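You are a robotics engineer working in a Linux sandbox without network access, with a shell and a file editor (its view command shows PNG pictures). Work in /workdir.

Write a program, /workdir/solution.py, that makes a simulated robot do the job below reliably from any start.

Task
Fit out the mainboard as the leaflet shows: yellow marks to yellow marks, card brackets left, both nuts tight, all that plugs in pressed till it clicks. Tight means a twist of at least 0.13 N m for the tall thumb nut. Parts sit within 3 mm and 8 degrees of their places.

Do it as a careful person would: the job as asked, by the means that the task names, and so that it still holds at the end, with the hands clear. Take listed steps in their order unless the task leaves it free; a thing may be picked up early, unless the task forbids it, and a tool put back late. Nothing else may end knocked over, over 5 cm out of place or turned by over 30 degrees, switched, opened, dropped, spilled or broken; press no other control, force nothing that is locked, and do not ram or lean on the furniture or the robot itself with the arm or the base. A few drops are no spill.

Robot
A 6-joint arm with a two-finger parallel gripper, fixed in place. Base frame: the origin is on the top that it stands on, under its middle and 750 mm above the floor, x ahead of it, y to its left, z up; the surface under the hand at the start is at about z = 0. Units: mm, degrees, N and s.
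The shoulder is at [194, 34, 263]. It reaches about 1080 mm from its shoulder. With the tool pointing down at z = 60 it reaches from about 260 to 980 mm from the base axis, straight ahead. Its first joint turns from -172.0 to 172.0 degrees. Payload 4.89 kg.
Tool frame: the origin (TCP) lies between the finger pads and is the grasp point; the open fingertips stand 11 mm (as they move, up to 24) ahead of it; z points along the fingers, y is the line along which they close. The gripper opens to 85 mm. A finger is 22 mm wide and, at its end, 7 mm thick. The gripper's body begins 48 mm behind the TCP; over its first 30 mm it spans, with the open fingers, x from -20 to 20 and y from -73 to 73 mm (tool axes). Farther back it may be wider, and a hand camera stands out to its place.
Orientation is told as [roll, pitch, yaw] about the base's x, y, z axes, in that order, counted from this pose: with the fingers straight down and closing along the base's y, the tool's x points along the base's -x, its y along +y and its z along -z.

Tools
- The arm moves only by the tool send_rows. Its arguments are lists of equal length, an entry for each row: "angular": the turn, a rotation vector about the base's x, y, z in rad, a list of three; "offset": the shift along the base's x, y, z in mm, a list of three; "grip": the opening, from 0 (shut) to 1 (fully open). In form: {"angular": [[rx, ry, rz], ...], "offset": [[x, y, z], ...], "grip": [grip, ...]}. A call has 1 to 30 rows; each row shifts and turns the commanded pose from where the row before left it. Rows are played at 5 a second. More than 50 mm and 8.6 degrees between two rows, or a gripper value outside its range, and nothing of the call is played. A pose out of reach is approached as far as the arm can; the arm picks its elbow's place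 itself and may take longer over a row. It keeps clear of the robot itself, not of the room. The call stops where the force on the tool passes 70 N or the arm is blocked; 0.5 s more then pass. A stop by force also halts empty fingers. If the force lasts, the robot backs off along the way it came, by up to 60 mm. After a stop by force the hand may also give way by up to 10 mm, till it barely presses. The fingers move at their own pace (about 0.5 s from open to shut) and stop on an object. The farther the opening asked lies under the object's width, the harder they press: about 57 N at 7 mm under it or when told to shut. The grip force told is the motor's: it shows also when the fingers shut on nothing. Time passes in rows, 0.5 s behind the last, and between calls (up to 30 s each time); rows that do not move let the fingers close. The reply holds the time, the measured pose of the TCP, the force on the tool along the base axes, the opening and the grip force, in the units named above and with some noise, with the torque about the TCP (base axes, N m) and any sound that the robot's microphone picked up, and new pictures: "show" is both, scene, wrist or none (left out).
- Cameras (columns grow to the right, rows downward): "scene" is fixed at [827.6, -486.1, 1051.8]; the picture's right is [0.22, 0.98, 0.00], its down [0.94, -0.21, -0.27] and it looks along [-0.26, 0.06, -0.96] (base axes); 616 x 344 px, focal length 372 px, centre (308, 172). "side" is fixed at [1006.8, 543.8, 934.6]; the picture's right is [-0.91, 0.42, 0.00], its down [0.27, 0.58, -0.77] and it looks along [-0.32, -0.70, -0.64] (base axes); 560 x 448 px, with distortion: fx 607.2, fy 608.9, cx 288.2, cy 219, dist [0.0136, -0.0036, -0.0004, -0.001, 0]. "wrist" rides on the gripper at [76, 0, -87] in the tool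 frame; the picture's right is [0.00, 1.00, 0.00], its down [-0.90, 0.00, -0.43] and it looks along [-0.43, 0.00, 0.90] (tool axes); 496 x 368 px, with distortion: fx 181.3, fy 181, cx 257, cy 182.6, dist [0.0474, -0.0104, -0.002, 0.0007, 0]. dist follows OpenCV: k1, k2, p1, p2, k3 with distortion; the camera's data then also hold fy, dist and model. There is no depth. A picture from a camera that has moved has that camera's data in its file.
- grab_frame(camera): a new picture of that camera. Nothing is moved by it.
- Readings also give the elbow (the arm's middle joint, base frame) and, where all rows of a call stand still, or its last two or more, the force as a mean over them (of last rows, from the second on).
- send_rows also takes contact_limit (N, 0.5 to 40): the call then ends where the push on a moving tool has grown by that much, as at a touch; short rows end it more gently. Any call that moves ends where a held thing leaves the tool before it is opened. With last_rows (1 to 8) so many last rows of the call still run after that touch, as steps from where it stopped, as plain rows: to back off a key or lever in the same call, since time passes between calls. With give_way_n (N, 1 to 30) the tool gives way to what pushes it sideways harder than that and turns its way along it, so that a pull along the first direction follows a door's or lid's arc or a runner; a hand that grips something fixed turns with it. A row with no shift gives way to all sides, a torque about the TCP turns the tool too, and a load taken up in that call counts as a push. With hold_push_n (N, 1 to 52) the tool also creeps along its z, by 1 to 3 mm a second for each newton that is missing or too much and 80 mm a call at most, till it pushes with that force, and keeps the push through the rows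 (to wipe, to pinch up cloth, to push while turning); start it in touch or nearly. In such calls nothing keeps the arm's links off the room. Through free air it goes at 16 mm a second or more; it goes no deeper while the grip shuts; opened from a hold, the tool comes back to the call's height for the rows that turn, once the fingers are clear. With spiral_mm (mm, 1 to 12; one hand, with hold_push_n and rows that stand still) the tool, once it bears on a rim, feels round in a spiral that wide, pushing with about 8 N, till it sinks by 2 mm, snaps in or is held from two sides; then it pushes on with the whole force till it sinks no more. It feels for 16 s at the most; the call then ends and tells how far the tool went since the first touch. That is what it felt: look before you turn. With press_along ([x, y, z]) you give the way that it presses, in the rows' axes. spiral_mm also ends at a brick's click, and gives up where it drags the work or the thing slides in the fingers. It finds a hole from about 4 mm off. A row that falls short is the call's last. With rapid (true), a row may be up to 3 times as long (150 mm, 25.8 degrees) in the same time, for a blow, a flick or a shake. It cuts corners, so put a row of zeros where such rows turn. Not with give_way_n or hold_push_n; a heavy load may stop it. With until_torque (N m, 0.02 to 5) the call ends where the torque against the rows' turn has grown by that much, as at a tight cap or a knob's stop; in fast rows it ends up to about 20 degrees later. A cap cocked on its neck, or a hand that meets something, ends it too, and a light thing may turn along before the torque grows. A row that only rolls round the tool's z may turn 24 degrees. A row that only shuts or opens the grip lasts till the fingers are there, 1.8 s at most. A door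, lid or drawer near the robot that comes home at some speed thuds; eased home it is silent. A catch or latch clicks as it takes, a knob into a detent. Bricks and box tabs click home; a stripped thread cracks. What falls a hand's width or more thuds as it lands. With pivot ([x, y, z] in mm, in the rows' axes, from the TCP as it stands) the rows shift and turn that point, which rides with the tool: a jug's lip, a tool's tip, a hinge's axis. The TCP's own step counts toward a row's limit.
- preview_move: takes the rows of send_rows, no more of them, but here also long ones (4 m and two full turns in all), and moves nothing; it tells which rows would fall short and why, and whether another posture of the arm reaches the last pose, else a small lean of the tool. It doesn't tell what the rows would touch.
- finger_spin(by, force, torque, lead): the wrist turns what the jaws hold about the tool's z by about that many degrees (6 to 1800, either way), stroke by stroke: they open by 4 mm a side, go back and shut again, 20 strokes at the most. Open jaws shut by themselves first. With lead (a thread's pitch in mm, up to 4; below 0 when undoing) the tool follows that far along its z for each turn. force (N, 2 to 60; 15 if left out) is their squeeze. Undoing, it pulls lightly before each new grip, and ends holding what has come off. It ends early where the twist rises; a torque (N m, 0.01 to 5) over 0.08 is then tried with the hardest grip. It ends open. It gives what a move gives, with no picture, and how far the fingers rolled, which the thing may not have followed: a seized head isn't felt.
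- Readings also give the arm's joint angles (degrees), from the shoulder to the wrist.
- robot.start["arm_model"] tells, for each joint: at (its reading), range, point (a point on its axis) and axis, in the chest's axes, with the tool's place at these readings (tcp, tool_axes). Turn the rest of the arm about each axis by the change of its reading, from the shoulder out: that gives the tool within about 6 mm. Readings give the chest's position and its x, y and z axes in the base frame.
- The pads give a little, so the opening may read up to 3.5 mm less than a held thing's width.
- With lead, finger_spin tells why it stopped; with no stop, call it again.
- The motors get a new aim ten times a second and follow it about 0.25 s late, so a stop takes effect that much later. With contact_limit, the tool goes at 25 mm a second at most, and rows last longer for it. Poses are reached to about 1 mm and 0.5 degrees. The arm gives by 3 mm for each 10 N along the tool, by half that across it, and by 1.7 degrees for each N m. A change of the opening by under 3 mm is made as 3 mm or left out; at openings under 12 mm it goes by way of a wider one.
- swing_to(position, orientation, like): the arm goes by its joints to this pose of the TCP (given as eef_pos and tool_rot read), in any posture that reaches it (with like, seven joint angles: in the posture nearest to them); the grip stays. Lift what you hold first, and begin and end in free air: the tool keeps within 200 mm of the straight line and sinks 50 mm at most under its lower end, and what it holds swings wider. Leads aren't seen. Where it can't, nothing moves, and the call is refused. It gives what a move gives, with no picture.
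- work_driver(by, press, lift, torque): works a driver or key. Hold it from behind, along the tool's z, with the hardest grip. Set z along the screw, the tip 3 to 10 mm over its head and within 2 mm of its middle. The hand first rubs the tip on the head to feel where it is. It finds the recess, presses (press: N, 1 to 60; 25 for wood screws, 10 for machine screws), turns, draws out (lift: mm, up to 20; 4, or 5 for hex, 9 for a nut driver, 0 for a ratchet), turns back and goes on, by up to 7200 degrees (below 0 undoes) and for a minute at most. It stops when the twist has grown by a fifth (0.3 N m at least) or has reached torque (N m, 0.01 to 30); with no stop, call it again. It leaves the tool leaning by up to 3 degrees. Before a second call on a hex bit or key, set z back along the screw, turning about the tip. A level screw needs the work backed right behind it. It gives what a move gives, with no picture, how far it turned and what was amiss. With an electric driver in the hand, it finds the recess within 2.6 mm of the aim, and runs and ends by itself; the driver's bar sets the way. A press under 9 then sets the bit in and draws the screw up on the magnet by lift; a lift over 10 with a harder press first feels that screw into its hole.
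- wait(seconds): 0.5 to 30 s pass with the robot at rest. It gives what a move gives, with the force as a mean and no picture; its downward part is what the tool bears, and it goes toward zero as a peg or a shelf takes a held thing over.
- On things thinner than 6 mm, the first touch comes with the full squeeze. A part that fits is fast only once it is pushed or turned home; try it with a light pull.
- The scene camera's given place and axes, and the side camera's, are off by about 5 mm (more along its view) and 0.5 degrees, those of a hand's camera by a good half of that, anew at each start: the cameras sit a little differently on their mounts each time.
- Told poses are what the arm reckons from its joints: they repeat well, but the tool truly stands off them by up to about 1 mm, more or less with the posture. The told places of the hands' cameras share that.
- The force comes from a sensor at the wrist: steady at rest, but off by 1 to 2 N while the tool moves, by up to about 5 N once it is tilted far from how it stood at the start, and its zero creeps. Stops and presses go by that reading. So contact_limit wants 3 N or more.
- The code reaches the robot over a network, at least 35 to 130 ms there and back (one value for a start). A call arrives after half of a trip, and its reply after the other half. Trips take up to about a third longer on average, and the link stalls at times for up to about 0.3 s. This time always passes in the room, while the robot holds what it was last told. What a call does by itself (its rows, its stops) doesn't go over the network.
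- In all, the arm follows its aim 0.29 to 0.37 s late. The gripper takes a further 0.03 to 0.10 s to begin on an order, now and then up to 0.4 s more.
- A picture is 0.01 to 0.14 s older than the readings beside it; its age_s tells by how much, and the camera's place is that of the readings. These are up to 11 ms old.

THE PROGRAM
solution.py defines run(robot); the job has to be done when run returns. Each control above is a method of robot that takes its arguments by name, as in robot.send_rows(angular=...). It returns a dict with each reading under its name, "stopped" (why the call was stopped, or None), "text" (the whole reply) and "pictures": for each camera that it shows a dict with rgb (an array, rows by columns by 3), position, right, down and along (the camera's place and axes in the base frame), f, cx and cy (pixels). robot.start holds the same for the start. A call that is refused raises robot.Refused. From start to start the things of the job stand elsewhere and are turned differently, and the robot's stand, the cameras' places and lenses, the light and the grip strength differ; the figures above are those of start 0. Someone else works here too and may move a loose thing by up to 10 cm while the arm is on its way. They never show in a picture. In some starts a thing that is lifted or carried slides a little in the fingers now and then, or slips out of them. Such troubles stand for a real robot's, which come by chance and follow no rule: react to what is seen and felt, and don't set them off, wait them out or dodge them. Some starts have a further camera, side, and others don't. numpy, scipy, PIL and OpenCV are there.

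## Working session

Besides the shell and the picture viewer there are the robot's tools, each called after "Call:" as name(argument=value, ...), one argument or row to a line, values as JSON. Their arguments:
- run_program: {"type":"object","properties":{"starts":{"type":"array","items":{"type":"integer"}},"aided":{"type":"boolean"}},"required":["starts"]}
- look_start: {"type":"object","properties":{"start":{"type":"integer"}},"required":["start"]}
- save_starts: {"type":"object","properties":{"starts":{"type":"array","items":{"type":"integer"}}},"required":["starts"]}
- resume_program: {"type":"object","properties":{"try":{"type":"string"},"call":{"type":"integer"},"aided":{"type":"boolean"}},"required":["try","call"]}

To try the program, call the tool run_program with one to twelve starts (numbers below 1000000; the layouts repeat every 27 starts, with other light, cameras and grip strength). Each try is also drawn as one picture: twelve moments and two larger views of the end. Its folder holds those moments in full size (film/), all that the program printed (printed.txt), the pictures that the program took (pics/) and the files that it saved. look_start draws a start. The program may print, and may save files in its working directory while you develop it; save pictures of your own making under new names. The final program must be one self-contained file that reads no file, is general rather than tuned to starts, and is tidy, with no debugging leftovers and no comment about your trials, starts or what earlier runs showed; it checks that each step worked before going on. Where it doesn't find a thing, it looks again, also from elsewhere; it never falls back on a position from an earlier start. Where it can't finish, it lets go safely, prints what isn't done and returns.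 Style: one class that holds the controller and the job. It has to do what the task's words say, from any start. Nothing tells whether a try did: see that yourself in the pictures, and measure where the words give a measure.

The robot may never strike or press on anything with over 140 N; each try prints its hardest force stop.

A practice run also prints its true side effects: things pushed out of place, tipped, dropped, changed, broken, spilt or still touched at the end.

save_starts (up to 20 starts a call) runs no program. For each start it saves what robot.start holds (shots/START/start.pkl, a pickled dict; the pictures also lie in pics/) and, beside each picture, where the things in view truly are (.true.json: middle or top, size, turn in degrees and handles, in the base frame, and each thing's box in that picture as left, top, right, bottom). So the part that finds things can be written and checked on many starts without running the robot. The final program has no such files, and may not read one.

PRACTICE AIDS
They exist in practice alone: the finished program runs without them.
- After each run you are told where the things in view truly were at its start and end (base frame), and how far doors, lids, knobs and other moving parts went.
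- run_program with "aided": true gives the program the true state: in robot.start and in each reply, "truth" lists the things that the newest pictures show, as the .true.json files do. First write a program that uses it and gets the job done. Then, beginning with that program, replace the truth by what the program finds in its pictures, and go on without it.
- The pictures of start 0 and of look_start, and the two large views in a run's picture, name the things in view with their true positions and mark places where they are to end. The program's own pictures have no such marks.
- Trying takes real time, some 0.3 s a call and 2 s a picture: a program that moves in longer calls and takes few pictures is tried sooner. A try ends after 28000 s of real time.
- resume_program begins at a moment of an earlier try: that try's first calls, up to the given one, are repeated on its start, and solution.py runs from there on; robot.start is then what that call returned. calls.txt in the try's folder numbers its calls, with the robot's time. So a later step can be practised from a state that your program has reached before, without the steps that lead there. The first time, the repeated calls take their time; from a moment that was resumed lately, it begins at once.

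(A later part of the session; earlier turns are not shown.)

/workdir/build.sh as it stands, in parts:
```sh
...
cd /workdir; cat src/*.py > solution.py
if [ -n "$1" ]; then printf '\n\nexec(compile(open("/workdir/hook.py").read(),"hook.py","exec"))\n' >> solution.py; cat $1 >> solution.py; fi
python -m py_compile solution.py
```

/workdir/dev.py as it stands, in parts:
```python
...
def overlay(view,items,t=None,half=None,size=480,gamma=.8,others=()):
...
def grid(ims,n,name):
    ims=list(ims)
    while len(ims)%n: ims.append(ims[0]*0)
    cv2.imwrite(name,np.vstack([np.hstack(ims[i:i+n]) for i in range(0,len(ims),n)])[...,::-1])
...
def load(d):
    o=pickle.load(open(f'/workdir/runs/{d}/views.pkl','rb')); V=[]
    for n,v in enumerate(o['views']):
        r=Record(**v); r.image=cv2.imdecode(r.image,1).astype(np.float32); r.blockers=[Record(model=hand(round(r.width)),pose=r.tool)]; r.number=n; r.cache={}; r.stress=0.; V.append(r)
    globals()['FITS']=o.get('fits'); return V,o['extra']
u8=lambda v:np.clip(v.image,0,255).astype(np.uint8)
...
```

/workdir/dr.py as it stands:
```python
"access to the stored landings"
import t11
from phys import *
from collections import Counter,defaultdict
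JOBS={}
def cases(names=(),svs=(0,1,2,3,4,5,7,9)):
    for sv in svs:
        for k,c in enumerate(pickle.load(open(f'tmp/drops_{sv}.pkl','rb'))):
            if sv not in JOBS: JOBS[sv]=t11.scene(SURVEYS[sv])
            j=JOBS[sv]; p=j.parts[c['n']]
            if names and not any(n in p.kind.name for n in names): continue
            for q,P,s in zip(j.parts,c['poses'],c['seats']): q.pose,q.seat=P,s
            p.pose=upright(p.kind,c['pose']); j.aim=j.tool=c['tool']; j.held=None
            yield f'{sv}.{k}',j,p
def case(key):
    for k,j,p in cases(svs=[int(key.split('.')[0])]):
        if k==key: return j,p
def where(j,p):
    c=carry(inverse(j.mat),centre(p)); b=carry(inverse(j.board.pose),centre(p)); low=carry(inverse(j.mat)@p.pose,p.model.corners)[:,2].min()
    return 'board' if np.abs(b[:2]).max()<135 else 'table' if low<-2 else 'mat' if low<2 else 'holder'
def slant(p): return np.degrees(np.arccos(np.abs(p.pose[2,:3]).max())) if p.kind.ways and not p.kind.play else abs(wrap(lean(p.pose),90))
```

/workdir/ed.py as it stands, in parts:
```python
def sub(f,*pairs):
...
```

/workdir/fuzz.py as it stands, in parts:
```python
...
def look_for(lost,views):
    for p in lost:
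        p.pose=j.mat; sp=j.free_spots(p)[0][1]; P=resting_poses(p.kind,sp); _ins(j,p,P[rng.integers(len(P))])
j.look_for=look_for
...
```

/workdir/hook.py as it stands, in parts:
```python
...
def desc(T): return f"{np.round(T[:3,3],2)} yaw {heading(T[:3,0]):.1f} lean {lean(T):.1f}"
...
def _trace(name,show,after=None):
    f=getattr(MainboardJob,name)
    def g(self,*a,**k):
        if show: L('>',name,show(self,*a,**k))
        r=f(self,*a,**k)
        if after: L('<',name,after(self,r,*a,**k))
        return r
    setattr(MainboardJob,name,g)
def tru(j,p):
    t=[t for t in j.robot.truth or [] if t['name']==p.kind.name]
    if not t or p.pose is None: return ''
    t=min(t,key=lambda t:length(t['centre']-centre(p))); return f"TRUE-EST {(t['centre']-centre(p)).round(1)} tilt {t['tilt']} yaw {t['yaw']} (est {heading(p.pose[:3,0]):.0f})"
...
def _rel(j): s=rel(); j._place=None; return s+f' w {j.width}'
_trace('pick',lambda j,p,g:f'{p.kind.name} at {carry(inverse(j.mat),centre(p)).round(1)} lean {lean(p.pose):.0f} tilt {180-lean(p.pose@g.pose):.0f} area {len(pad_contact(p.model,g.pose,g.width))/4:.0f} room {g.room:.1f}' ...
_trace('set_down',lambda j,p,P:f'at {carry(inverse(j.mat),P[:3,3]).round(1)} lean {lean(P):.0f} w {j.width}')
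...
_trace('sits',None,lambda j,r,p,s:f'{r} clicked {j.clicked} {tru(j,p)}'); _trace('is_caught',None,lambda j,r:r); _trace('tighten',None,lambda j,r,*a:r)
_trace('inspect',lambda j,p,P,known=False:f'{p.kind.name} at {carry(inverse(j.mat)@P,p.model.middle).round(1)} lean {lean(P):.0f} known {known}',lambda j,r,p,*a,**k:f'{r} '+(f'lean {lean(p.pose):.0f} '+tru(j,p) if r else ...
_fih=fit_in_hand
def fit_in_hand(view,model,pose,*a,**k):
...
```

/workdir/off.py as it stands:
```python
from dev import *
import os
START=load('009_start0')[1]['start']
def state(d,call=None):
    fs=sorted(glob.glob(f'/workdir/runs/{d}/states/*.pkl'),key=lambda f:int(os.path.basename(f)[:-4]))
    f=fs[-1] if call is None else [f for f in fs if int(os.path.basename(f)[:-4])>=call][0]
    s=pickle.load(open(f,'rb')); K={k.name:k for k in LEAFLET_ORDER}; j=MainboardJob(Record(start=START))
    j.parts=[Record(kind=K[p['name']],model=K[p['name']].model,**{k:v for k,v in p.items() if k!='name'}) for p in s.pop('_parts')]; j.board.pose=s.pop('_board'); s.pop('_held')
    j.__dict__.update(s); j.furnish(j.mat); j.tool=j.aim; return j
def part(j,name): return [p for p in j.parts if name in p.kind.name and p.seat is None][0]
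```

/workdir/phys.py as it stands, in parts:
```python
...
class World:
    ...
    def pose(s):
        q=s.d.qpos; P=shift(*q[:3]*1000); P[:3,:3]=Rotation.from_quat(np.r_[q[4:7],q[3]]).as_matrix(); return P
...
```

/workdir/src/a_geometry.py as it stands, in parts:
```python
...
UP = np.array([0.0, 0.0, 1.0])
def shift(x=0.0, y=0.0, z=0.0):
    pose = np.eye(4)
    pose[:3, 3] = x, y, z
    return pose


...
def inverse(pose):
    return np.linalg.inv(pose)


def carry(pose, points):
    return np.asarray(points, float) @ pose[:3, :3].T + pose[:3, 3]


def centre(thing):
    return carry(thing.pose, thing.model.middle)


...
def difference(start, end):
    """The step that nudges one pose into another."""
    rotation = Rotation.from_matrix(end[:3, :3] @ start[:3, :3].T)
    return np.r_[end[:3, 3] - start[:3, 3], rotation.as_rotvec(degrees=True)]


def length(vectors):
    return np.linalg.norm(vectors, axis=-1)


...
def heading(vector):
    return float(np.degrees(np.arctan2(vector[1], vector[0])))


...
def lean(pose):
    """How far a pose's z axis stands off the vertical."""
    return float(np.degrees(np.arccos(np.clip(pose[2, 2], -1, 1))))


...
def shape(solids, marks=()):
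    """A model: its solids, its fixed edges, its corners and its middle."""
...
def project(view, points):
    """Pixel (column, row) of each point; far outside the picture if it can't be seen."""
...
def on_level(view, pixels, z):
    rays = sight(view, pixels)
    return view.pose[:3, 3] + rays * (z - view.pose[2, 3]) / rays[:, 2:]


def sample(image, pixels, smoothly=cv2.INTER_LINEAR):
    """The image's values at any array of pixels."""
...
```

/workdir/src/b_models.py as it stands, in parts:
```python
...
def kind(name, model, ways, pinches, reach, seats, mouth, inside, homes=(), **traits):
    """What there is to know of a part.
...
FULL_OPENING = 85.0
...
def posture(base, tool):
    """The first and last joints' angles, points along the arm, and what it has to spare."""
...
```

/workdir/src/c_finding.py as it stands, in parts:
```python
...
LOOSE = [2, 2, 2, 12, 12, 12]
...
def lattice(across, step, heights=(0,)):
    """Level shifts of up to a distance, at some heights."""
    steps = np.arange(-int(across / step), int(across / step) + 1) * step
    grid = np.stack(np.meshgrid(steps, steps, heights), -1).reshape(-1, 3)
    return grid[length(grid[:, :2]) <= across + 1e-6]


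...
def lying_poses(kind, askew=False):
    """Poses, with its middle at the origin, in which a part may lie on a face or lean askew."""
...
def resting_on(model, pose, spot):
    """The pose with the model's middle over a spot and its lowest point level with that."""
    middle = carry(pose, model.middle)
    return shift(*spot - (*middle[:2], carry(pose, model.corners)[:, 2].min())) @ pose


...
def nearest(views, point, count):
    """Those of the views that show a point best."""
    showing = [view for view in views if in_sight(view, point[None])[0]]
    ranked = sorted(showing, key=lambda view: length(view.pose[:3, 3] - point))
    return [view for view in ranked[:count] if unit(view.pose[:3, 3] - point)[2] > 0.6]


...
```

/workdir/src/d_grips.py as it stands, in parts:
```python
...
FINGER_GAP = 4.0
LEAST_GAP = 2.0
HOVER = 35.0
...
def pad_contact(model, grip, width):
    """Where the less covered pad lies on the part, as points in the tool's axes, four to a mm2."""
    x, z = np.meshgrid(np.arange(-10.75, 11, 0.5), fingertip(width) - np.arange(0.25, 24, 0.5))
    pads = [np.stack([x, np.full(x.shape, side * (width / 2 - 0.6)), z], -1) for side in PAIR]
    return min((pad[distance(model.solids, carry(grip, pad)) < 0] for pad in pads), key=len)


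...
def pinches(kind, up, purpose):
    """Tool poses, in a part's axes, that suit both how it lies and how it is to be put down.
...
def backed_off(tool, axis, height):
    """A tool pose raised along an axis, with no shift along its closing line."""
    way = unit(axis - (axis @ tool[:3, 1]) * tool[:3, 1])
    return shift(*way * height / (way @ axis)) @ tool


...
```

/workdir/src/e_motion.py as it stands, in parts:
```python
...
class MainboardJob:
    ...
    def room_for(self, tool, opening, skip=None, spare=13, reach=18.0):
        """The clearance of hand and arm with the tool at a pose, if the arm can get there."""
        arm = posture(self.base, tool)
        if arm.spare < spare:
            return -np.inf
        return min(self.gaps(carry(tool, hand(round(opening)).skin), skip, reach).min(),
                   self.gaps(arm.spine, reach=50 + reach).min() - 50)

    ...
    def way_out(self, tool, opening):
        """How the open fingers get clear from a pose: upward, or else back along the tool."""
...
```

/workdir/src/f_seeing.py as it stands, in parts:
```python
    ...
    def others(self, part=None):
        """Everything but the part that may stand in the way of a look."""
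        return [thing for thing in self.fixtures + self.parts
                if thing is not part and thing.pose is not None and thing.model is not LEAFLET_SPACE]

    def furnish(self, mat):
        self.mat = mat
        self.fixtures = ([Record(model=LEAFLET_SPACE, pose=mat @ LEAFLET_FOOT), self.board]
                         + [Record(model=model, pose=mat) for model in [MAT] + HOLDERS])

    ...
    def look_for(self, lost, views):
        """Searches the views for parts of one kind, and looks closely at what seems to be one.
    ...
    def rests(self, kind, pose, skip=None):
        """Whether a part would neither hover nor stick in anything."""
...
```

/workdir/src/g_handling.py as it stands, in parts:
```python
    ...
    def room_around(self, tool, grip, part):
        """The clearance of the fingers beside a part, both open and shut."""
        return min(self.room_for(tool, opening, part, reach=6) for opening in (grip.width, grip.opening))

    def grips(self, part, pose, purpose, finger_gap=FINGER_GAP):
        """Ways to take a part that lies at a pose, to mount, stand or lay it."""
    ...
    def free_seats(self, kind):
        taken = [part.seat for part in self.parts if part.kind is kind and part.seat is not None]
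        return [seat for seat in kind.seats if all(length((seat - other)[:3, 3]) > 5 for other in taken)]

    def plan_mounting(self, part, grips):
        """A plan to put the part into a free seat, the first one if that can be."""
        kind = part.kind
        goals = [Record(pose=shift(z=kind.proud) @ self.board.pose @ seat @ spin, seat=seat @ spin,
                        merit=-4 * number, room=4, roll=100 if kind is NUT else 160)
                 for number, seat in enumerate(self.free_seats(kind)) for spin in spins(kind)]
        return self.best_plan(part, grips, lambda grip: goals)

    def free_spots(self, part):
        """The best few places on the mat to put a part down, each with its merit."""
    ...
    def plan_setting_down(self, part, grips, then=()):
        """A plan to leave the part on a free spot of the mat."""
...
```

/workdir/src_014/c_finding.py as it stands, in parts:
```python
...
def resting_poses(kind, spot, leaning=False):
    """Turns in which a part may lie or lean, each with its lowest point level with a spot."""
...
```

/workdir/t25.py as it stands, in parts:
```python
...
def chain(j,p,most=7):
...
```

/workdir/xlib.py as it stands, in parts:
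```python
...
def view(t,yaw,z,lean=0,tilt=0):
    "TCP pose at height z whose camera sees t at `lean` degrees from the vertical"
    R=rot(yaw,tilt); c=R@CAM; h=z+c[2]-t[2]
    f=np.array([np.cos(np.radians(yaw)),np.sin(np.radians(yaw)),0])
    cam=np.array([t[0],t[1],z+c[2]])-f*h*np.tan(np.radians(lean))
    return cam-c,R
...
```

```bash
cd /workdir && cat rend.py dev.py mkdrops.py; grep -h "left the tool" runs/01[0-4]*/log.txt | cut -c1-220 | head -30
```

```text
"rend.py out cols KEY... : ray-cast sketches of stored landings (with the best rough grip if there is one)"
from dr import *
def render(things,target,half,az=-60,el=50,size=256,hi=None):
    f=-np.array([np.cos(np.radians(el))*np.cos(np.radians(az)),np.cos(np.radians(el))*np.sin(np.radians(az)),np.sin(np.radians(el))]); r=unit(np.cross(f,UP)); d=np.cross(f,r)
    u=np.linspace(-half,half,size); O=(target-400*f+u[None,:,None]*r+u[:,None,None]*d).reshape(-1,3); depth=np.full(len(O),1e4); col=np.tile([170.,140,100],(len(O),1))
    for t in things:
        B=inverse(t.pose); o=carry(B,O); ray=B[:3,:3]@f
        for s in t.model.solids:
            c=carry(t.pose,s.middle)-target; R=length(s.half)
            idx=np.flatnonzero((np.abs(u[None,:]-c@r)<R)&(np.abs(u[:,None]-c@d)<R))
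            if not len(idx): continue
            st=o[idx]-s.middle; rays=np.broadcast_to(ray,st.shape); e,l=crossing(s.round,s.half,st,rays)
            if s.bore is not None:
                a,b=crossing(s.round,np.r_[s.bore,1e4],st,rays); e=np.where((a<e)&(e<b),b,e)
            h=(e<l)&(e<depth[idx]); depth[idx[h]]=e[h]
            col[idx[h]]=(255,60,200) if t is hi and s.tint!='yellow' else (90,90,255) if getattr(t,'hand',0) else COLOURS.get(s.tint,(120,120,130))
    D=depth.reshape(size,size); gy,gx=np.gradient(np.minimum(D,1e3),2*half/size); n=unit(np.stack([gx,gy,np.ones_like(gx)],-1)); sh=np.clip(n@unit(np.array([.4,.5,.8])),0,1)*.7+.3
    return np.uint8(col.reshape(size,size,3)*sh[...,None])
def sketch(j,p,g=None,size=256,az=-60,el=50):
    th=[t for t in j.others()]
    if g is not None: th.append(Record(model=Record(solids=hand(round(g.opening)).solids[:4]),pose=p.pose@g.pose,hand=1))
    return render(th,centre(p),p.model.radius*1.1+22,az,el,size,p)
if __name__=='__main__':
    ims=[]; n=int(sys.argv[2])
    for key in sys.argv[3:]:
        j,p=case(key); g=next(j.rough_grips(p,LEAST_GAP),None)
        ims.append(label(sketch(j,p,g,1280//n,20,55),f'{key} L{lean(p.pose):.0f} '+(f'm{g.merit:.1f} w{g.width:.0f}' if g else '')))
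    grid(ims,n,f'v/{sys.argv[1]}.png')
"offline helpers on top of src/"
import glob, pickle, sys, time
exec(compile(''.join(open(f).read() for f in sorted(glob.glob('/workdir/src/*.py'))),'/workdir/solution.py','exec'))
mkview=make_view
def overlay(view,items,t=None,half=None,size=480,gamma=.8,others=()):
    if t is None: m,P=items[0]; t=carry(P,m.middle); half=half or m.radius*1.15+3
    t=np.array(t,float)
    uv=project(view,t); d=(t-view.pose[:3,3])@view.pose[:3,2]; s=size/(2*half*view.focal[0]/d)
    M=np.array([[s,0,size/2-s*uv[0]],[0,s,size/2-s*uv[1]]])
    im=cv2.warpAffine(view.image,M,(size,size),flags=cv2.INTER_CUBIC); im=(255*(np.clip(im,0,255)/255)**gamma).astype(np.uint8)
    for k,(m,P) in enumerate(items):
        e=visible_edges(view,m,P,others)
        for q in project(view,carry(P,e[:,:3])):
            q=(q-uv)*s+size/2
            if np.abs(q).max()<5000: cv2.circle(im,(int(q[0]*8),int(q[1]*8)),10 if size>300 else 6,[(255,0,255),(255,0,0),(0,255,255)][k%3],-1,cv2.LINE_AA,3)
    return im
def grid(ims,n,name):
    ims=list(ims)
    while len(ims)%n: ims.append(ims[0]*0)
    cv2.imwrite(name,np.vstack([np.hstack(ims[i:i+n]) for i in range(0,len(ims),n)])[...,::-1])
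def label(im,t,y=16):
    im=np.ascontiguousarray(im); cv2.putText(im,str(t),(4,y),0,.5,(0,0,0),3); cv2.putText(im,str(t),(4,y),0,.5,(255,255,0),1); return im
def desc(T): 
    return f"{np.round(T[:3,3],2)} yaw {heading(T[:3,0]):.1f} lean {lean(T):.1f}"
def load(d):
    o=pickle.load(open(f'/workdir/runs/{d}/views.pkl','rb')); V=[]
    for n,v in enumerate(o['views']):
        r=Record(**v); r.image=cv2.imdecode(r.image,1).astype(np.float32); r.blockers=[Record(model=hand(round(r.width)),pose=r.tool)]; r.number=n; r.cache={}; r.stress=0.; V.append(r)
    globals()['FITS']=o.get('fits'); return V,o['extra']
u8=lambda v:np.clip(v.image,0,255).astype(np.uint8)
SURVEYS=['008_start1','008_start3','008_start10']+[f'009_start{s}' for s in (0,5,12,13,17,20,25,31,34,14)]
T=lambda m,p:Record(model=m,pose=p)

def ortho(v,P,x0,x1,y0,y1,z,res=.25,tick=10):
    g=np.stack(np.meshgrid(np.arange(x0,x1,res),np.arange(y1,y0,-res),[float(z)]),-1)[:,:,0]
    im=np.clip(sample(v.image,project(v,carry(P,g)),cv2.INTER_CUBIC),0,255); im=np.ascontiguousarray((255*(im/255)**.8).astype(np.uint8))
    for x in np.arange(np.ceil(x0/tick)*tick,x1,tick):
        c=int((x-x0)/res); cv2.line(im,(c,0),(c,6),(255,0,255)); cv2.putText(im,f'{x:.0f}',(c-10,18),0,.33,(255,0,255))
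    for y in np.arange(np.ceil(y0/tick)*tick,y1,tick):
        c=int((y1-y)/res); cv2.line(im,(0,c),(6,c),(255,0,255)); cv2.putText(im,f'{y:.0f}',(8,c+4),0,.33,(255,0,255))
    return im
"mkdrops.py N SURVEY...: landings of parts let go somewhere on their carries -> tmp/drops_SURVEY.pkl"
import t11
from phys import *
N=int(sys.argv[1]); rng=np.random.default_rng(0)
for sv in sys.argv[2:]:
    j=t11.scene(SURVEYS[int(sv)]); out=[]; path=[]
    def follow(poses,**k):
        poses=list(poses)
        if j.held: path.extend(poses)
        if poses: j.aim=j.tool=poses[-1]
        return dict(stopped=None)
    j.follow=follow; j.aim=j.tool
    for n,p in enumerate(j.parts):
        if p.pose is None: p.pose=j.board.pose@p.kind.seats[0]; p.seat=p.kind.seats[0]; continue
        while p.seat is None:
            plan=j.plan_for(p); g=plan.grip; j.aim=j.tool=p.pose@g.pose; j.opening=g.width; j.held=p; p.in_hand=inverse(g.pose); path.clear()
            j.move(j.line(j.aim,shift(z=HOVER)@j.aim,12)); m=plan.goal.seat is not None
            j.travel(shift(z=p.kind.mouth+13)@j.board.pose@plan.goal.seat@g.pose if m else shift(z=20)@plan.goal.pose@g.pose)
            j.held=None; W=World(j,p)
            for _ in range(N):
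                k=rng.integers(1,len(path)); P=path[k]@p.in_hand; v=(P-path[k-1]@p.in_hand)[:3,3]*5*rng.uniform(.5,1)
                mujoco.mj_resetData(W.m,W.d); W.put(P,v+rng.normal(0,30,3),rng.normal(0,3,3))
                out.append(dict(n=n,poses=[q.pose for q in j.parts],seats=[q.seat for q in j.parts],pose=W.settle(),released=P,tool=path[k]))
            p.pose=plan.goal.pose
            if m: p.seat=plan.goal.seat; p.pose=j.board.pose@p.seat
            else: p.pose=drop(j,p,p.pose)
    pickle.dump(out,open(f'tmp/drops_{sv}.pkl','wb')); print(sv,len(out),flush=True)
[107] send_rows {} -> stopped in row 15: the held thing left the tool; the commanded pose is now the measured one [442.2, -401.4, 70.0] F [0.9, -0.5, 0.7] T [0.04, 0.12, -0.01] w 28.5 0.0 {"joints allow a turn about the 
[411] send_rows {} -> stopped in row 23: the held thing left the tool; the commanded pose is now the measured one [650.5, -4.7, 56.0] F [3.4, -0.2, 0.5] T [0.04, 0.35, -0.01] w 23.2 0.0 {"joints allow a turn about the to
[501] send_rows {} -> stopped in row 14: the held thing left the tool; the commanded pose is now the measured one [587.8, -111.9, 74.1] F [1.9, 1.1, -0.4] T [-0.16, 0.24, -0.03] w 9.1 0.0 {"joints allow a turn about the 
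[221 522s]     {} -> stopped in row 3: the held thing left the tool; the commanded pose is now the measured one [732.2, -459.6, 75.2] F [-0.5, 0.4, 0.0] T [-0.05, -0.06, -0.02] w 47.2 {"joints allow a turn about the tool
[221 522s] SETBACK stopped in row 3: the held thing left the tool; the commanded pose is now the measured one
[834 2218s]     {} -> stopped in row 23: the held thing left the tool; the commanded pose is now the measured one [729.0, -11.6, 75.6] F [-0.4, 1.5, 1.6] T [-0.05, -0.26, 0.19] w 5.2 {"joints allow a turn about the tool'
[834 2218s] SETBACK stopped in row 23: the held thing left the tool; the commanded pose is now the measured one
[519 1439s]     {} -> stopped in row 11: the held thing left the tool; the commanded pose is now the measured one REL [ 22.51 112.57  48.63] [ 0.4 -0.2 25. ] F [1.3, 0.9, 0.1] T [-0.12, 0.2, 0.0] w 6.4 {"joints allow a t
[519 1439s] SETBACK stopped in row 11: the held thing left the tool; the commanded pose is now the measured one
[236 872s]     {} -> stopped in row 10: the held thing left the tool; the commanded pose is now the measured one REL [ 0.41  0.16 16.93] [ 0.1  0.  -0.2] F [0.1, -0.7, -0.1] T [0.1, -0.02, -0.01] w 10.8 {"joints allow a 
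[236 872s] SETBACK stopped in row 10: the held thing left the tool; the commanded pose is now the measured one
[377 1341s]     {} -> stopped in row 12: the held thing left the tool; the commanded pose is now the measured one REL [-40.48 -79.77 105.47] [-0.5  0.9  0.2] F [-0.3, -0.4, -0.4] T [0.07, -0.04, 0.0] w 0.0 {"joints allow
[377 1341s] SETBACK stopped in row 12: the held thing left the tool; the commanded pose is now the measured one
[64 196s]     {} -> stopped in row 11: the held thing left the tool; the commanded pose is now the measured one REL [-10.34  30.36  36.54] [ 0.3  0.1 11.9] F [0.0, 0.4, 0.1] T [-0.06, 0.01, -0.01] w 5.6 {"joints allow a 
[64 196s] SETBACK stopped in row 11: the held thing left the tool; the commanded pose is now the measured one
[137 382s]     {} -> stopped in row 3: the held thing left the tool; the commanded pose is now the measured one [740.0, -158.8, 71.3] F [-0.2, 2.1, -0.3] T [-0.18, -0.03, 0.02] w 13.3 {"joints allow a turn about the tool
[137 382s] SETBACK stopped in row 3: the held thing left the tool; the commanded pose is now the measured one
```

```bash
cd /workdir && export OMP_NUM_THREADS=1 && cat > t26.py <<'E'
from t25 import *
for key in sys.argv[1:]:
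    j,p=case(key); t=time.time(); h=f'{key} {p.kind.name[:7]} {where(j,p)} L{lean(p.pose):.0f}'; ok,o=chain(j,p); print('ok ' if ok else 'BAD',h,o,f'{time.time()-t:.0f}s',flush=True)
E
(timeout 500 python t26.py 5.14 4.39 4.33 5.63 > tmp/a.txt 2>&1 &) ; timeout 300 python rend.py r1 5 0.55 5.14 4.39 4.33 5.63; sleep 45; cat tmp/a.txt
```

```text
BAD 5.14 heat si board L90  R[0>0 m6.3]L90 R[0>0 m6.3]L90 R[0>0 m6.3]L90 R[0>0 m6.3]L90 R[0>0 m6.3]L90 R[0>0 m6.3]L90 R[0>0 m6.3]L90 LOOP 33s
ok  4.39 fan mat L180  S[45>45 a215]!inL90 S[45>45 a230]L0 M[0>0 a286] 2s
ok  4.33 thumb n mat L80  R[10>27 m5.7]L90 S[50>42 a63]L0 M[0>0 a7] 3s
```

View /workdir/v/r1.png

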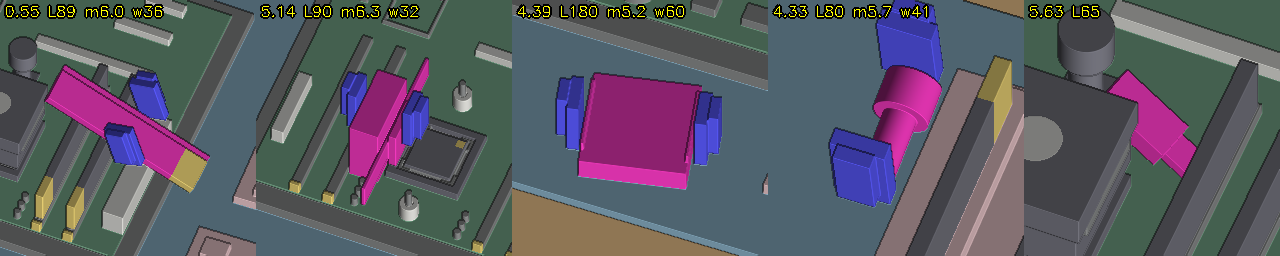

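```bash
cd /workdir && export OMP_NUM_THREADS=1 && cat tmp/a.txt; cat > t27.py <<'E'
from t25 import *
j,p=case(sys.argv[1])
for step in range(2):
  print('at',carry(inverse(j.mat),centre(p)).round(), 'reach',length((centre(p)-j.base)[:2]).round(), 'long axis', heading(p.pose[:3,1]))
  for fg in (4,2):
    t=time.time(); G=list(j.grips(p,p.pose,'lay',fg)); print(fg,len(G),f'{time.time()-t:.1f}s')
    for g in sorted(G,key=lambda g:-g.merit)[:12:3]: print('  ',round(g.merit,2),g.top.round(1),g.pose[:3,3].round(),round(180-lean(p.pose@g.pose)),len(pad_contact(p.model,g.pose,g.width))/4)
    if G:
        t=time.time(); pl=j.plan_setting_down(p,G,()); print(' plain',pl and carry(inverse(j.mat),pl.goal.pose[:3,3]).round(),f'{time.time()-t:.1f}s')
        if pl:
            t=time.time(); H=list(j.grips(p,pl.goal.pose,'mount')); print(' mount grips',len(H),f'{time.time()-t:.1f}s'); 
            t=time.time(); m=j.plan_mounting(p,H); print(' mount',m and (m.grip.pose[:3,3].round(),round(180-lean(m.goal.pose@m.grip.pose))),f'{time.time()-t:.1f}s')
  break
print([(round(m,1),carry(inverse(j.mat),s).round()[:2]) for m,s in j.free_spots(p)])
print(len(j.free_seats(p.kind)))
E
timeout 500 python t27.py 0.55
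```

```text
BAD 5.14 heat si board L90  R[0>0 m6.3]L90 R[0>0 m6.3]L90 R[0>0 m6.3]L90 R[0>0 m6.3]L90 R[0>0 m6.3]L90 R[0>0 m6.3]L90 R[0>0 m6.3]L90 LOOP 33s
ok  4.39 fan mat L180  S[45>45 a215]!inL90 S[45>45 a230]L0 M[0>0 a286] 2s
ok  4.33 thumb n mat L80  R[10>27 m5.7]L90 S[50>42 a63]L0 M[0>0 a7] 3s
at [133. -32.  53.] reach 582.0 long axis 86.5797306482509
4 122 2.4s
   5.7 [ 0. -1.  0.] [ -7. -58.  18.] 24 45.0
   5.59 [ 0. -1.  0.] [ -6. -59.  18.] 33 39.5
   5.4 [ 0. -1.  0.] [ -8. -57.  18.] 18 41.5
   5.23 [ 0. -1.  0.] [ -7. -59.  18.] 27 43.0
 plain [-137.   25.   67.] 0.9s
 mount grips 22 0.4s
 mount None 0.1s
2 122 2.5s
   5.7 [ 0. -1.  0.] [ -7. -58.  18.] 24 45.0
   5.59 [ 0. -1.  0.] [ -6. -59.  18.] 33 39.5
   5.4 [ 0. -1.  0.] [ -8. -57.  18.] 18 41.5
   5.23 [ 0. -1.  0.] [ -7. -59.  18.] 27 43.0
 plain [-137.   25.   67.] 0.9s
 mount grips 22 0.4s
 mount None 0.1s
[(np.float64(2.3), array([-155.,   25.])), (np.float64(2.1), array([ 230., -135.])), (np.float64(2.1), array([-155.,   60.])), (np.float64(2.0), array([ 355., -165.])), (np.float64(1.7), array([-150.,   95.])), (np.float64(1.7), array([395., -80.])), (np.float64(1.6), array([ 100., -180.])), (np.float64(1.5), array([-160.,  -10.]))]
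1
```

```bash
cd /workdir && export OMP_NUM_THREADS=1 && cat > t27.py <<'E'
from t25 import *
j,p=case(sys.argv[1])
G=list(j.grips(p,p.pose,'lay',4)); print(Counter(tuple(g.top.round()) for g in G)); print(j.free_seats(p.kind)[0][:3,3], desc(j.board.pose), j.base)
for top in (1,-1):
    g=[g for g in G if g.top[1]*top>.5]
    if not g: continue
    print(top,max(q.merit for q in g))
    pl=j.plan_setting_down(p,g,()); H=list(j.grips(p,pl.goal.pose,'mount'))
    goal=j.board.pose@j.free_seats(p.kind)[0]
    for h in H[::2]:
        tool=goal@h.pose; arm=posture(j.base,shift(z=HOVER)@tool)
        print('  ',round(h.merit,1),h.pose[:3,3].round(),round(180-lean(tool)),'area',len(pad_contact(p.model,h.pose,h.width))/4,'spare',round(arm.spare),'roll',round(arm.roll),'room',round(j.room_around(tool,h,p),1))
E
timeout 500 python t27.py 0.55
```

```text
Counter({(np.float64(0.0), np.float64(-1.0), np.float64(0.0)): 122})
[84. 48.  1.] [ 545.13 -362.48   22.7 ] yaw -92.1 lean 0.0 [6.000e+01 2.000e-01 2.629e+02]
-1 5.696306183853669
   0.8 [-0. -9. 45.] 45 area 236.5 spare 120 roll -55 room -86.5
   -0.3 [-0. -9. 44.] 51 area 245.25 spare 122 roll -53 room -108.4
   -1.3 [ -0. -10.  43.] 54 area 251.0 spare 48 roll 127 room -106.7
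   -2.0 [-0. 11. 45.] 45 area 236.5 spare 123 roll -52 room -69.6
   -2.7 [-0. 21. 44.] 51 area 245.25 spare 125 roll -50 room -85.6
   -0.7 [ -0. -39.  45.] 45 area 236.5 spare 117 roll -58 room -106.2
   -1.8 [ -0. -39.  44.] 51 area 245.25 spare 118 roll -57 room -103.6
   -2.8 [ -0. -40.  43.] 54 area 251.0 spare 52 roll 123 room -104.6
   -3.6 [-0. 25. 43.] 54 area 251.0 spare 127 roll -48 room -93.7
   -2.9 [ -0. -61.  44.] 51 area 243.75 spare 115 roll -60 room -99.1
   -3.9 [ -0. -62.  43.] 54 area 248.25 spare 55 roll 120 room -98.8
```

```bash
cd /workdir && export OMP_NUM_THREADS=1 && cat tmp/a.txt | tail -1; cat ed.py; python - <<'E'
from ed import sub
sub('b_models',('ways=2, pinches=[("x", 56, 0, 0, 21)], reach=15,','ways=2, pinches=[("x", 56, 0, 0, 21), ("y", 56, 0, 0, 28)], reach=15,'))
sub('d_grips',('''        aside = length((frame[:3, 3] - kind.model.middle)[:2]) if kind.bladed else 0
''','''        aside = length(frame[:3, 3] - kind.model.middle)
'''))
sub('e_motion',(('''        ways = []
        for axis in (UP, -tool''','''return ways[int(ways[0].room < min(ways[1].room, 2.5))]'''),'''        ways = []
        for axis in (UP, -tool[:3, 2]):
            path = [backed_off(tool, axis, share * HOVER) for share in (0.1, 0.25, 0.5, 0.75, 1)]
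            ways.append(Record(end=path[-1], room=min(
                self.room_for(pose, opening, spare=4, reach=6) for pose in path)))
            if ways[0].room > 1.9:
                break
        return max(ways, key=lambda way: way.room)'''))
E
tail -15 src/e_motion.py
```

```text
ok  4.33 thumb n mat L80  R[10>27 m5.7]L90 S[50>42 a63]L0 M[0>0 a7] 3s
def sub(f,*pairs):
    f='/workdir/src/'+f+'.py' if '.' not in f else f
    s=open(f).read()
    for a,b in pairs:
        if isinstance(a,tuple):
            i=s.index(a[0]); k=s.index(a[1],i) if a[1] else len(s); s=s[:i]+b+s[k:]
        else:
            assert s.count(a)==1,(s.count(a),a); s=s.replace(a,b)
    open(f,'w').write(s)
        for way in range(0, 200, 10):
            if posture(self.base, shift(*inward * way) @ raised).spare > 8:
                return shift(*inward * way) @ raised
        return raised

    def way_out(self, tool, opening):
        """How the open fingers get clear from a pose: upward, or else back along the tool."""
        ways = []
        for axis in (UP, -tool[:3, 2]):
            path = [backed_off(tool, axis, share * HOVER) for share in (0.1, 0.25, 0.5, 0.75, 1)]
            ways.append(Record(end=path[-1], room=min(
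                self.room_for(pose, opening, spare=4, reach=6) for pose in path)))
            if ways[0].room > 1.9:
                break
        return max(ways, key=lambda way: way.room)return ways[int(ways[0].room < min(ways[1].room, 2.5))]
```

```bash
cd /workdir && export OMP_NUM_THREADS=1 && pkill -f t26.py; python - <<'E'
from ed import sub
sub('e_motion',('return ways[int(ways[0].room < min(ways[1].room, 2.5))]',''))
sub('g_handling',
(('''        gap, up = part.kind.gap, pose[2, :3]
''','''            grip.opening = min(grip.width + 2 * finger_gap, FULL_OPENING)
            for rise'''),'''        kind, up = part.kind, pose[2, :3]
        gap, least_area = kind.gap, 25 if purpose == "mount" and not kind.proud else 3.5
        for grip in pinches(kind, up, purpose):
            if purpose == "lay" and kind.bladed and not self.is_halfway(part, grip.top):
                continue
'''),
('if (area > 3.5 and posture','if (area > least_area and posture'),
('''    def tips_room(self''','''    def is_halfway(self, part, top):
        """Whether a part that stands with one of its axes upward can go from there into a seat."""
        key = tuple(np.round(top))
        if key not in self.halfway:
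            self.halfway[key] = bool(self.plan_mounting(part, [
                Record(**vars(grip), opening=grip.width + 2 * FINGER_GAP)
                for grip in pinches(part.kind, top, "mount")]))
        return self.halfway[key]

    def tips_room(self'''),
('''        for purpose, *then in [("mount",)] + steps:
            for finger_gap in (FINGER_GAP, LEAST_GAP):
                grips = self.grips(part, part.pose, purpose, finger_gap)
''','''        self.halfway = {}
        for purpose, *then in [("mount",)] + steps:
            for finger_gap in (FINGER_GAP, LEAST_GAP):
                grips = [grip for grip in self.grips(part, part.pose, purpose, finger_gap)
                         if self.way_out(part.pose @ grip.pose, grip.opening).room > 0.3]
'''))
sub('e_motion',('''        self.clicked = False
        self.note''','''        self.clicked = False
        self.halfway = {}
        self.note'''))
E
(timeout 280 python t26.py 5.14 4.39 4.33 > tmp/a.txt 2>&1 &) ; timeout 280 python t26.py 0.55;  cat tmp/a.txt
```

```text
ok  0.55 memory  board L89  R[15>39 m6.0]L90 S[42>48 a7]L90 M[54>36 a246] 21s
ok  5.14 heat si board L90  S[48>42 a376]L0 M[0>0 a374] 2s
ok  4.39 fan mat L180  S[42>48 a138]L90 S[45>45 a230]L0 M[0>0 a286] 3s
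ok  4.33 thumb n mat L80  R[10>27 m5.7]L90 S[50>42 a63]L0 M[0>0 a105] 4s
```

```bash
cd /workdir && ls runs/014_start3 | head -20; ls runs/014_start3/pics | head -5; head -c 1200 runs/014_start3/calls.txt; echo; cat runs/014_start3/pics/$(ls runs/014_start3/pics | grep json | tail -1) | head -c 800; du -sh runs; df -h /workdir | tail -1
```

```text
calls.txt
film
film.png
log.txt
pics
printed.txt
solution.py
states
views.pkl
000_scene.json
000_scene.png
000_side.json
000_side.png
000_wrist.json
1 1.2 s send_rows
2 5.8 s send_rows
3 12.6 s send_rows
4 15.4 s send_rows
5 16.4 s send_rows
6 19.6 s send_rows
7 22.8 s send_rows
8 26.0 s send_rows
9 29.2 s send_rows
10 34.7 s send_rows
11 36.7 s send_rows
12 38.7 s send_rows
13 40.5 s send_rows
14 42.5 s send_rows
15 44.5 s send_rows
16 46.4 s send_rows
17 48.4 s send_rows
18 50.4 s send_rows
19 52.6 s send_rows
20 54.6 s send_rows
21 58.6 s send_rows
22 63.5 s send_rows
23 67.7 s send_rows
24 71.0 s send_rows
25 96.9 s send_rows
26 98.8 s send_rows
27 101.3 s send_rows
28 103.1 s send_rows
29 104.8 s send_rows
30 106.4 s send_rows
31 111.5 s send_rows
32 113.3 s send_rows
33 115.8 s send_rows
34 121.0 s send_rows
35 123.6 s send_rows
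36 125.2 s send_rows
37 129.8 s send_rows
38 131.4 s send_rows
39 133.1 s send_rows
40 137.8 s send_rows
41 140.4 s send_rows
42 142.0 s send_rows
43 145.5 s send_rows
44 148.1 s send_rows
45 149.9 s send_rows
46 154.4 s send_rows
47 157.4 s send_rows
48 159.5 s send_rows
49 160.9 s send_rows
50 165.4 s send_rows
51 166.9 s send_rows
52 168.1 s send_rows
53 169.7 s send_rows
54 171.1 s send_rows
55 172.8 s send_rows
56 174.4 s send_rows
57 177.3 s send_rows
58 178.3 s send_rows
59 179.4 s send_row
{"position": [475.0, -434.8, 189.7], "right": [-0.9997, 0.0216, -0.002], "down": [0.0181, 0.8793, 0.4758], "along": [0.0121, 0.4756, -0.8796], "f": 181.3, "cx": 257.0, "cy": 182.6, "fy": 181.0, "dist": [0.0474, -0.0104, -0.002, 0.0007, 0], "model": "radial", "age_s": 0.131}1.6G	runs
/dev/vda        252G  3.2G   79G   4% /
```

```bash
cd /workdir && export OMP_NUM_THREADS=1 && python - <<'E'
from ed import sub
sub('/workdir/hook.py',
("""tilt {180-lean(p.pose@g.pose):.0f} area {len(pad_contact(p.model,g.pose,g.width))/4:.0f} room {g.room:.1f}'""","""tilt {180-lean(p.pose@g.pose):.0f} {"ROUGH " if g.rough else ""}w {g.width:.1f} area {len(pad_contact(p.model,g.pose,g.width))/4:.0f} room {g.room:.1f}'"""),
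("""lambda j,r,p,*a,**k:f'{r} '+""","""lambda j,r,p,*a,**k:f'{r:.2f} '+"""),
("_fih=fit_in_hand","""_trace('shove',lambda j,p:p.kind.name); _trace('make_sure',None,lambda j,r,p,*a:f'HOME {tru(j,p)}'); _trace('look_under',lambda j,*a:'')
_trace('plan_for',None,lambda j,r,p:f'cpu {time.process_time():.0f}')
_fih=fit_in_hand"""))
sub('/workdir/fuzz.py',("P=resting_poses(p.kind,sp);","P=[resting_on(p.model,q,sp) for q in lying_poses(p.kind)];"))
E
(timeout 560 python t14.py 0 1 2 3 4 5 6 7 8 9 10 11 12 > tmp/a.txt 2>&1 &) ; TO=500 timeout 520 python fuzz.py 0 1 .15 2>&1 | cut -c1-400 | tail -40;  cat tmp/a.txt
```

```text
processor: calls 13 rows 78 1s
spacer: calls 23 rows 142 8s
spacer: calls 36 rows 225 10s
socket frame: calls 46 rows 295 1s
heat sink: ( the held thing left the tool ) calls 71 rows 443 2s
thumb nut: ( the held thing left the tool ) calls 144 rows 975 9s
thumb nut: calls 167 rows 1149 2s
fan: calls 179 rows 1222 1s
memory stick: calls 196 rows 1340 3s
memory stick: calls 206 rows 1417 3s
memory stick: calls 221 rows 1524 3s
memory stick: calls 236 rows 1643 3s
coin cell: ( it is not where it was ) calls 256 rows 1771 39s
chipset cooler: calls 267 rows 1859 1s
boot stick: ( the grip has the wrong width ) calls 301 rows 2083 5s
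power switch: ( it is not where it was ) ( the fingers met something ) calls 335 rows 2315 5s
beeper: ( the board has been moved ) calls 373 rows 2623 15s
graphics card: calls 384 rows 2705 1s
sound card: ( it is not home ) calls 413 rows 2884 6s
network card: calls 424 rows 2966 2s
008_start1 34s ['thu', 'thu', 'chi', 'pow', 'bee', 'spa', 'spa'] 
008_start3 27s ['thu', 'thu', 'chi', 'pow', 'bee', 'spa', 'spa'] 
008_start10 36s ['hea', 'thu', 'chi', 'pow', 'bee', 'spa', 'spa'] 
```

```bash
cd /workdir && export OMP_NUM_THREADS=1 && cat > t28.py <<'E'
"t28.py RUN PART v0 v1 : look_for on stored views; inspect uses whichever later stored views are nearest"
from off import *
import dev
d,name,a,b=sys.argv[1],sys.argv[2],int(sys.argv[3]),int(sys.argv[4])
V,x=load(d); v=V[a]; j=state(d); j.board.pose=v.board; j.furnish(v.mat)
for p,P in zip(j.parts,v.poses):
    p.pose=P; p.pressed=False; p.shoves=0; p.duds=[]
lost=[p for p in j.parts if name in p.kind.name and p.pose is None]; print(len(lost),'lost',[t for t in v.truth or [] if name in t['name']][:1])
p=lost[0]; p.last_seen=shift(*np.mean([on_level(q,[q.centre],20)[0] for q in V[a:a+1]],0))
views=V[a:b+1]
_s=dev.search; out=[]
def search(views,model,poses,*a,**k):
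    t=time.time(); f=_s(views,model,poses,*a,**k); print(f'  search n{len(poses)} {carry(inverse(j.mat)@f.pose,model.middle).round()} lean {lean(f.pose):.0f} merit {f.merit:.2f} s{f.score:.2f} e{f.edges:.2f} c{f.colours:.2f} rests {j.rests(p.kind,f.pose,p)} {time.time()-t:.0f}s',flush=True); return f
dev.search=search
def insp(p,pose,known=False):
    f=_s(nearest(views,carry(pose,p.model.middle),3),p.model,[pose],lattice(0,1),LOOSE,j.others(p)); print('INSPECT',carry(inverse(j.mat)@pose,p.model.middle).round(),round(lean(pose)),round(f.merit,2)); p.pose=pose; out.append(pose); return f.merit
j.inspect=insp
t=time.time(); j.look_for([p],views); print('->',None if p.pose is None else (carry(inverse(j.mat),centre(p)).round(),round(lean(p.pose))),f'{time.time()-t:.0f}s')
if p.pose is not None: grid([overlay(q,[(p.model,p.pose)],centre(p),p.model.radius*1.5+5,size=320) for q in views[:4]],4,f'v/{d}.png')
E
timeout 280 python t28.py 014_start5 beeper 113 116; timeout 280 python t28.py 014_start101 cell 91 94; cat tmp/a.txt
```

```text
1 lost [{'name': 'beeper', 'centre': [652.0, -316.0, 32.0], 'size': [15.0, 15.0, 21.0], 'yaw': -112.0, 'tilt': 104, 'foot_top_z': [22.0, 43.0]}]
  search n2 [225. -95.  18.] lean 7 merit 0.19 s0.35 e0.08 c0.03 rests False 0s
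  search n2 [  74. -105.   29.] lean 6 merit 0.30 s0.41 e0.11 c0.15 rests True 0s
  search n112 [120.  19.  37.] lean 79 merit 0.32 s0.40 e0.16 c0.15 rests False 1s
  search n112 [  -3. -108.   28.] lean 110 merit 0.15 s0.32 e0.08 c0.00 rests True 1s
  search n112 [   2. -128.   16.] lean 95 merit 0.28 s0.37 e0.09 c0.20 rests True 1s
  search n112 [-67.   1.  33.] lean 66 merit 0.20 s0.38 e0.08 c0.04 rests True 1s
  search n112 [ 86. -91.  45.] lean 100 merit 0.27 s0.33 e0.06 c0.27 rests True 1s
  search n112 [45. -2. 60.] lean 92 merit 0.25 s0.34 e0.11 c0.10 rests False 1s
  search n112 [44.  9. 59.] lean 88 merit 0.28 s0.39 e0.11 c0.14 rests False 2s
  search n112 [-51. -87.  33.] lean 105 merit 0.19 s0.32 e0.12 c0.03 rests True 1s
  search n112 [ -5. -48.  26.] lean 67 merit 0.20 s0.46 e0.13 c0.04 rests True 1s
  search n112 [106. -93.  28.] lean 6 merit 0.36 s0.44 e0.15 c0.26 rests False 2s
  search n112 [  9. -35.  31.] lean 91 merit 0.19 s0.34 e0.08 c0.03 rests True 1s
  search n112 [ -6. -81.  25.] lean 90 merit 0.17 s0.34 e0.07 c0.02 rests True 1s
  search n112 [105. -76.  72.] lean 93 merit 0.19 s0.31 e0.07 c0.04 rests False 1s
  search n112 [-70.  48.  24.] lean 95 merit 0.37 s0.53 e0.10 c0.23 rests False 0s
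  search n480 [121.  43.  28.] lean 80 merit 0.51 s0.56 e0.29 c0.33 rests False 7s
  search n480 [ -11. -104.   29.] lean 124 merit 0.17 s0.31 e0.08 c0.02 rests True 3s
  search n480 [   9. -123.    9.] lean 65 merit 0.38 s0.45 e0.16 c0.29 rests False 3s
INSPECT [121.  43.  28.] 80 0.55
-> (array([121.,  43.,  28.]), 80) 29s
1 lost []
  search n1 [-211. -118.   19.] lean 3 merit 0.14 s0.21 e0.07 c-0.00 rests True 0s
  search n1 [  34. -104.   20.] lean 5 merit 0.38 s0.40 e0.13 c0.45 rests True 0s
  search n2 [ -28. -119.   18.] lean 2 merit 0.13 s0.22 e0.04 c-0.01 rests True 0s
  search n2 [27. 19. 71.] lean 0 merit 0.06 s0.00 e0.03 c0.17 rests True 0s
  search n2 [ 77. -84.  18.] lean 174 merit 0.12 s0.24 e0.03 c-0.03 rests True 0s
  search n2 [ 78. -11.  53.] lean 173 merit 0.34 s0.31 e0.10 c0.50 rests True 0s
  search n2 [107. -66.  18.] lean 175 merit 0.11 s0.20 e0.01 c0.04 rests False 0s
  search n2 [ 65. -37.  55.] lean 178 merit 0.17 s0.25 e0.02 c0.14 rests False 0s
  search n2 [-27. -41.  25.] lean 6 merit 0.29 s0.29 e0.04 c0.51 rests True 0s
  search n2 [ 56. -21.  19.] lean 1 merit 0.16 s0.27 e0.04 c0.01 rests False 0s
  search n2 [-40. -83.  26.] lean 3 merit 0.17 s0.25 e0.01 c0.17 rests True 0s
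  search n2 [ 53. -84.  23.] lean 4 merit 0.22 s0.30 e0.07 c0.14 rests True 0s
  search n2 [ 39. -49.  19.] lean 176 merit 0.15 s0.27 e0.02 c0.00 rests True 0s
  search n2 [-52. -81.  25.] lean 12 merit 0.33 s0.33 e0.09 c0.47 rests True 0s
  search n2 [ 21. -54.  19.] lean 175 merit 0.14 s0.24 e0.03 c0.01 rests True 0s
  search n2 [   4. -124.   10.] lean 5 merit 0.32 s0.29 e0.10 c0.51 rests True 0s
INSPECT [  34. -104.   20.] 5 0.4
INSPECT [   4. -124.   10.] 5 0.34
  search n112 [ -29. -127.   14.] lean 48 merit 0.35 s0.30 e0.14 c0.53 rests True 2s
  search n112 [31. 14. 76.] lean 84 merit 0.30 s0.34 e0.12 c0.28 rests False 1s
  search n112 [ 103. -101.   25.] lean 91 merit 0.50 s0.52 e0.21 c0.55 rests False 2s
INSPECT [ 103. -101.   25.] 91 0.5
INSPECT [ -29. -127.   14.] 48 0.35
-> None 7s
008_start1 34s ['thu', 'thu', 'chi', 'pow', 'bee', 'spa', 'spa'] 
008_start3 27s ['thu', 'thu', 'chi', 'pow', 'bee', 'spa', 'spa'] 
008_start10 36s ['hea', 'thu', 'chi', 'pow', 'bee', 'spa', 'spa'] 
009_start0 34s ['hea', 'thu', 'thu', 'chi', 'pow', 'bee', 'spa', 'spa'] 
009_start5 37s ['thu', 'thu', 'chi', 'pow', 'bee', 'spa', 'spa'] 
```

```bash
cd /workdir && export OMP_NUM_THREADS=1
cat tmp/a.txt | tail -8; python - <<'E'
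from dev import *
for d in ['014_start5','014_start101','014_start12','014_start3','013_start10','013_start17']:
    V,x=load(d); o=[]
    for a in range(len(V)):
        for b in range(a+1,len(V)):
            e=difference(V[a].tool,V[b].tool)
            if length(e[:3])<2.5 and length(e[3:])<1 and V[a].tool[2,3]>110 and abs(V[a].width-V[b].width)<3: o.append((a,b,round(length(e[:3]),1),round(length(e[3:]),1)))
    print(d,len(V),[tuple(map(float,q)) for q in o][:22])
E
```

```text
008_start1 34s ['thu', 'thu', 'chi', 'pow', 'bee', 'spa', 'spa'] 
008_start3 27s ['thu', 'thu', 'chi', 'pow', 'bee', 'spa', 'spa'] 
008_start10 36s ['hea', 'thu', 'chi', 'pow', 'bee', 'spa', 'spa'] 
009_start0 34s ['hea', 'thu', 'thu', 'chi', 'pow', 'bee', 'spa', 'spa'] 
009_start5 37s ['thu', 'thu', 'chi', 'pow', 'bee', 'spa', 'spa'] 
009_start12 43s ['thu', 'thu', 'chi', 'pow', 'bee', 'spa', 'spa']  spacer at [   6. -237.    7.] lean 1 d=[156.];
009_start13 39s ['thu', 'thu', 'chi', 'pow', 'bee', 'spa', 'spa'] 
014_start5 150 [(8.0, 120.0, 1.8, 0.2), (9.0, 121.0, 2.0, 0.2), (10.0, 122.0, 1.9, 0.6), (11.0, 123.0, 2.3, 0.6), (12.0, 124.0, 1.9, 0.3), (13.0, 125.0, 1.9, 0.3), (14.0, 126.0, 2.0, 0.1), (15.0, 127.0, 1.7, 0.5), (16.0, 128.0, 1.2, 0.2), (17.0, 129.0, 0.7, 0.0), (18.0, 130.0, 0.3, 0.6), (19.0, 131.0, 1.0, 0.1)]
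014_start101 150 []
014_start12 135 [(104.0, 120.0, 0.9, 0.4), (105.0, 121.0, 0.2, 0.5)]
014_start3 135 []
013_start10 298 [(5.0, 109.0, 1.6, 0.5), (5.0, 134.0, 0.9, 0.4), (5.0, 162.0, 1.8, 0.5), (5.0, 256.0, 1.6, 0.4), (6.0, 110.0, 1.4, 0.4), (6.0, 135.0, 1.0, 0.5), (6.0, 163.0, 1.3, 0.4), (6.0, 257.0, 1.6, 0.5), (7.0, 111.0, 0.8, 0.4), (7.0, 136.0, 0.4, 0.5), (7.0, 164.0, 1.2, 0.5), (7.0, 258.0, 1.1, 0.5), (8.0, 112.0, 1.7, 0.2), (8.0, 137.0, 0.7, 0.5), (8.0, 165.0, 1.8, 0.3), (8.0, 259.0, 1.7, 0.3), (9.0, 113.0, 0.9, 0.2), (9.0, 138.0, 0.5, 0.5), (9.0, 166.0, 1.0, 0.2), (9.0, 260.0, 0.7, 0.6), (10.0, 114.0, 0.2, 0.4), (10.0, 139.0, 0.7, 0.2)]
013_start17 338 [(5.0, 113.0, 1.9, 0.5), (5.0, 132.0, 1.8, 0.5), (5.0, 147.0, 1.5, 0.4), (5.0, 210.0, 2.4, 0.4), (5.0, 244.0, 2.2, 0.6), (5.0, 282.0, 1.5, 0.6), (6.0, 114.0, 1.6, 0.2), (6.0, 133.0, 1.9, 0.3), (6.0, 148.0, 1.1, 0.3), (6.0, 211.0, 1.6, 0.2), (6.0, 245.0, 1.9, 0.1), (6.0, 283.0, 1.3, 0.3), (7.0, 115.0, 1.5, 0.2), (7.0, 134.0, 1.2, 0.5), (7.0, 149.0, 1.2, 0.3), (7.0, 212.0, 2.1, 0.2), (7.0, 246.0, 1.5, 0.3), (7.0, 284.0, 1.7, 0.1), (8.0, 116.0, 1.3, 0.2), (8.0, 135.0, 2.3, 0.5), (8.0, 150.0, 1.1, 0.4), (8.0, 213.0, 1.4, 0.2)]
```

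```bash
cd /workdir && export OMP_NUM_THREADS=1 && cat > t29.py <<'E'
from off import *
def changes(view, before, level):
    grid = np.stack(np.meshgrid(*map(np.arange, view.image.shape[1::-1])), -1)
    pixels = project(before, on_level(view, grid, level)).reshape(grid.shape)
    now, then = (cv2.GaussianBlur(image, (0, 0), 0.8)
                 for image in (view.image, sample(before.image, pixels, cv2.INTER_CUBIC)))
    shade = np.clip((now * then).sum(-1) / (then * then + 1).sum(-1), 0.8, 1.03)
    slack = 5 + 0.02 * length(then) + 0.5 * length(np.hypot(*np.gradient(then, axis=(0, 1))))
    return np.clip(length(now - shade[..., None] * then) / slack - 1, 0, 1)
if __name__=='__main__':
    ims=[]
    for d,a,b in (('014_start5',12,124),('014_start5',15,127),('013_start10',137,165),('014_start12',104,120)):
        V,x=load(d); j=state(d)
        for k in (a,b): V[k].pose=V[k].told@j.mount
        c=changes(V[b],V[a],j.board.pose[2,3]+5); ims+=[u8(V[b]),np.uint8(np.dstack([c]*3)*255)]
    grid(ims,4,'v/ch.png')
E
python t29.py
```

```text
(no output)
```

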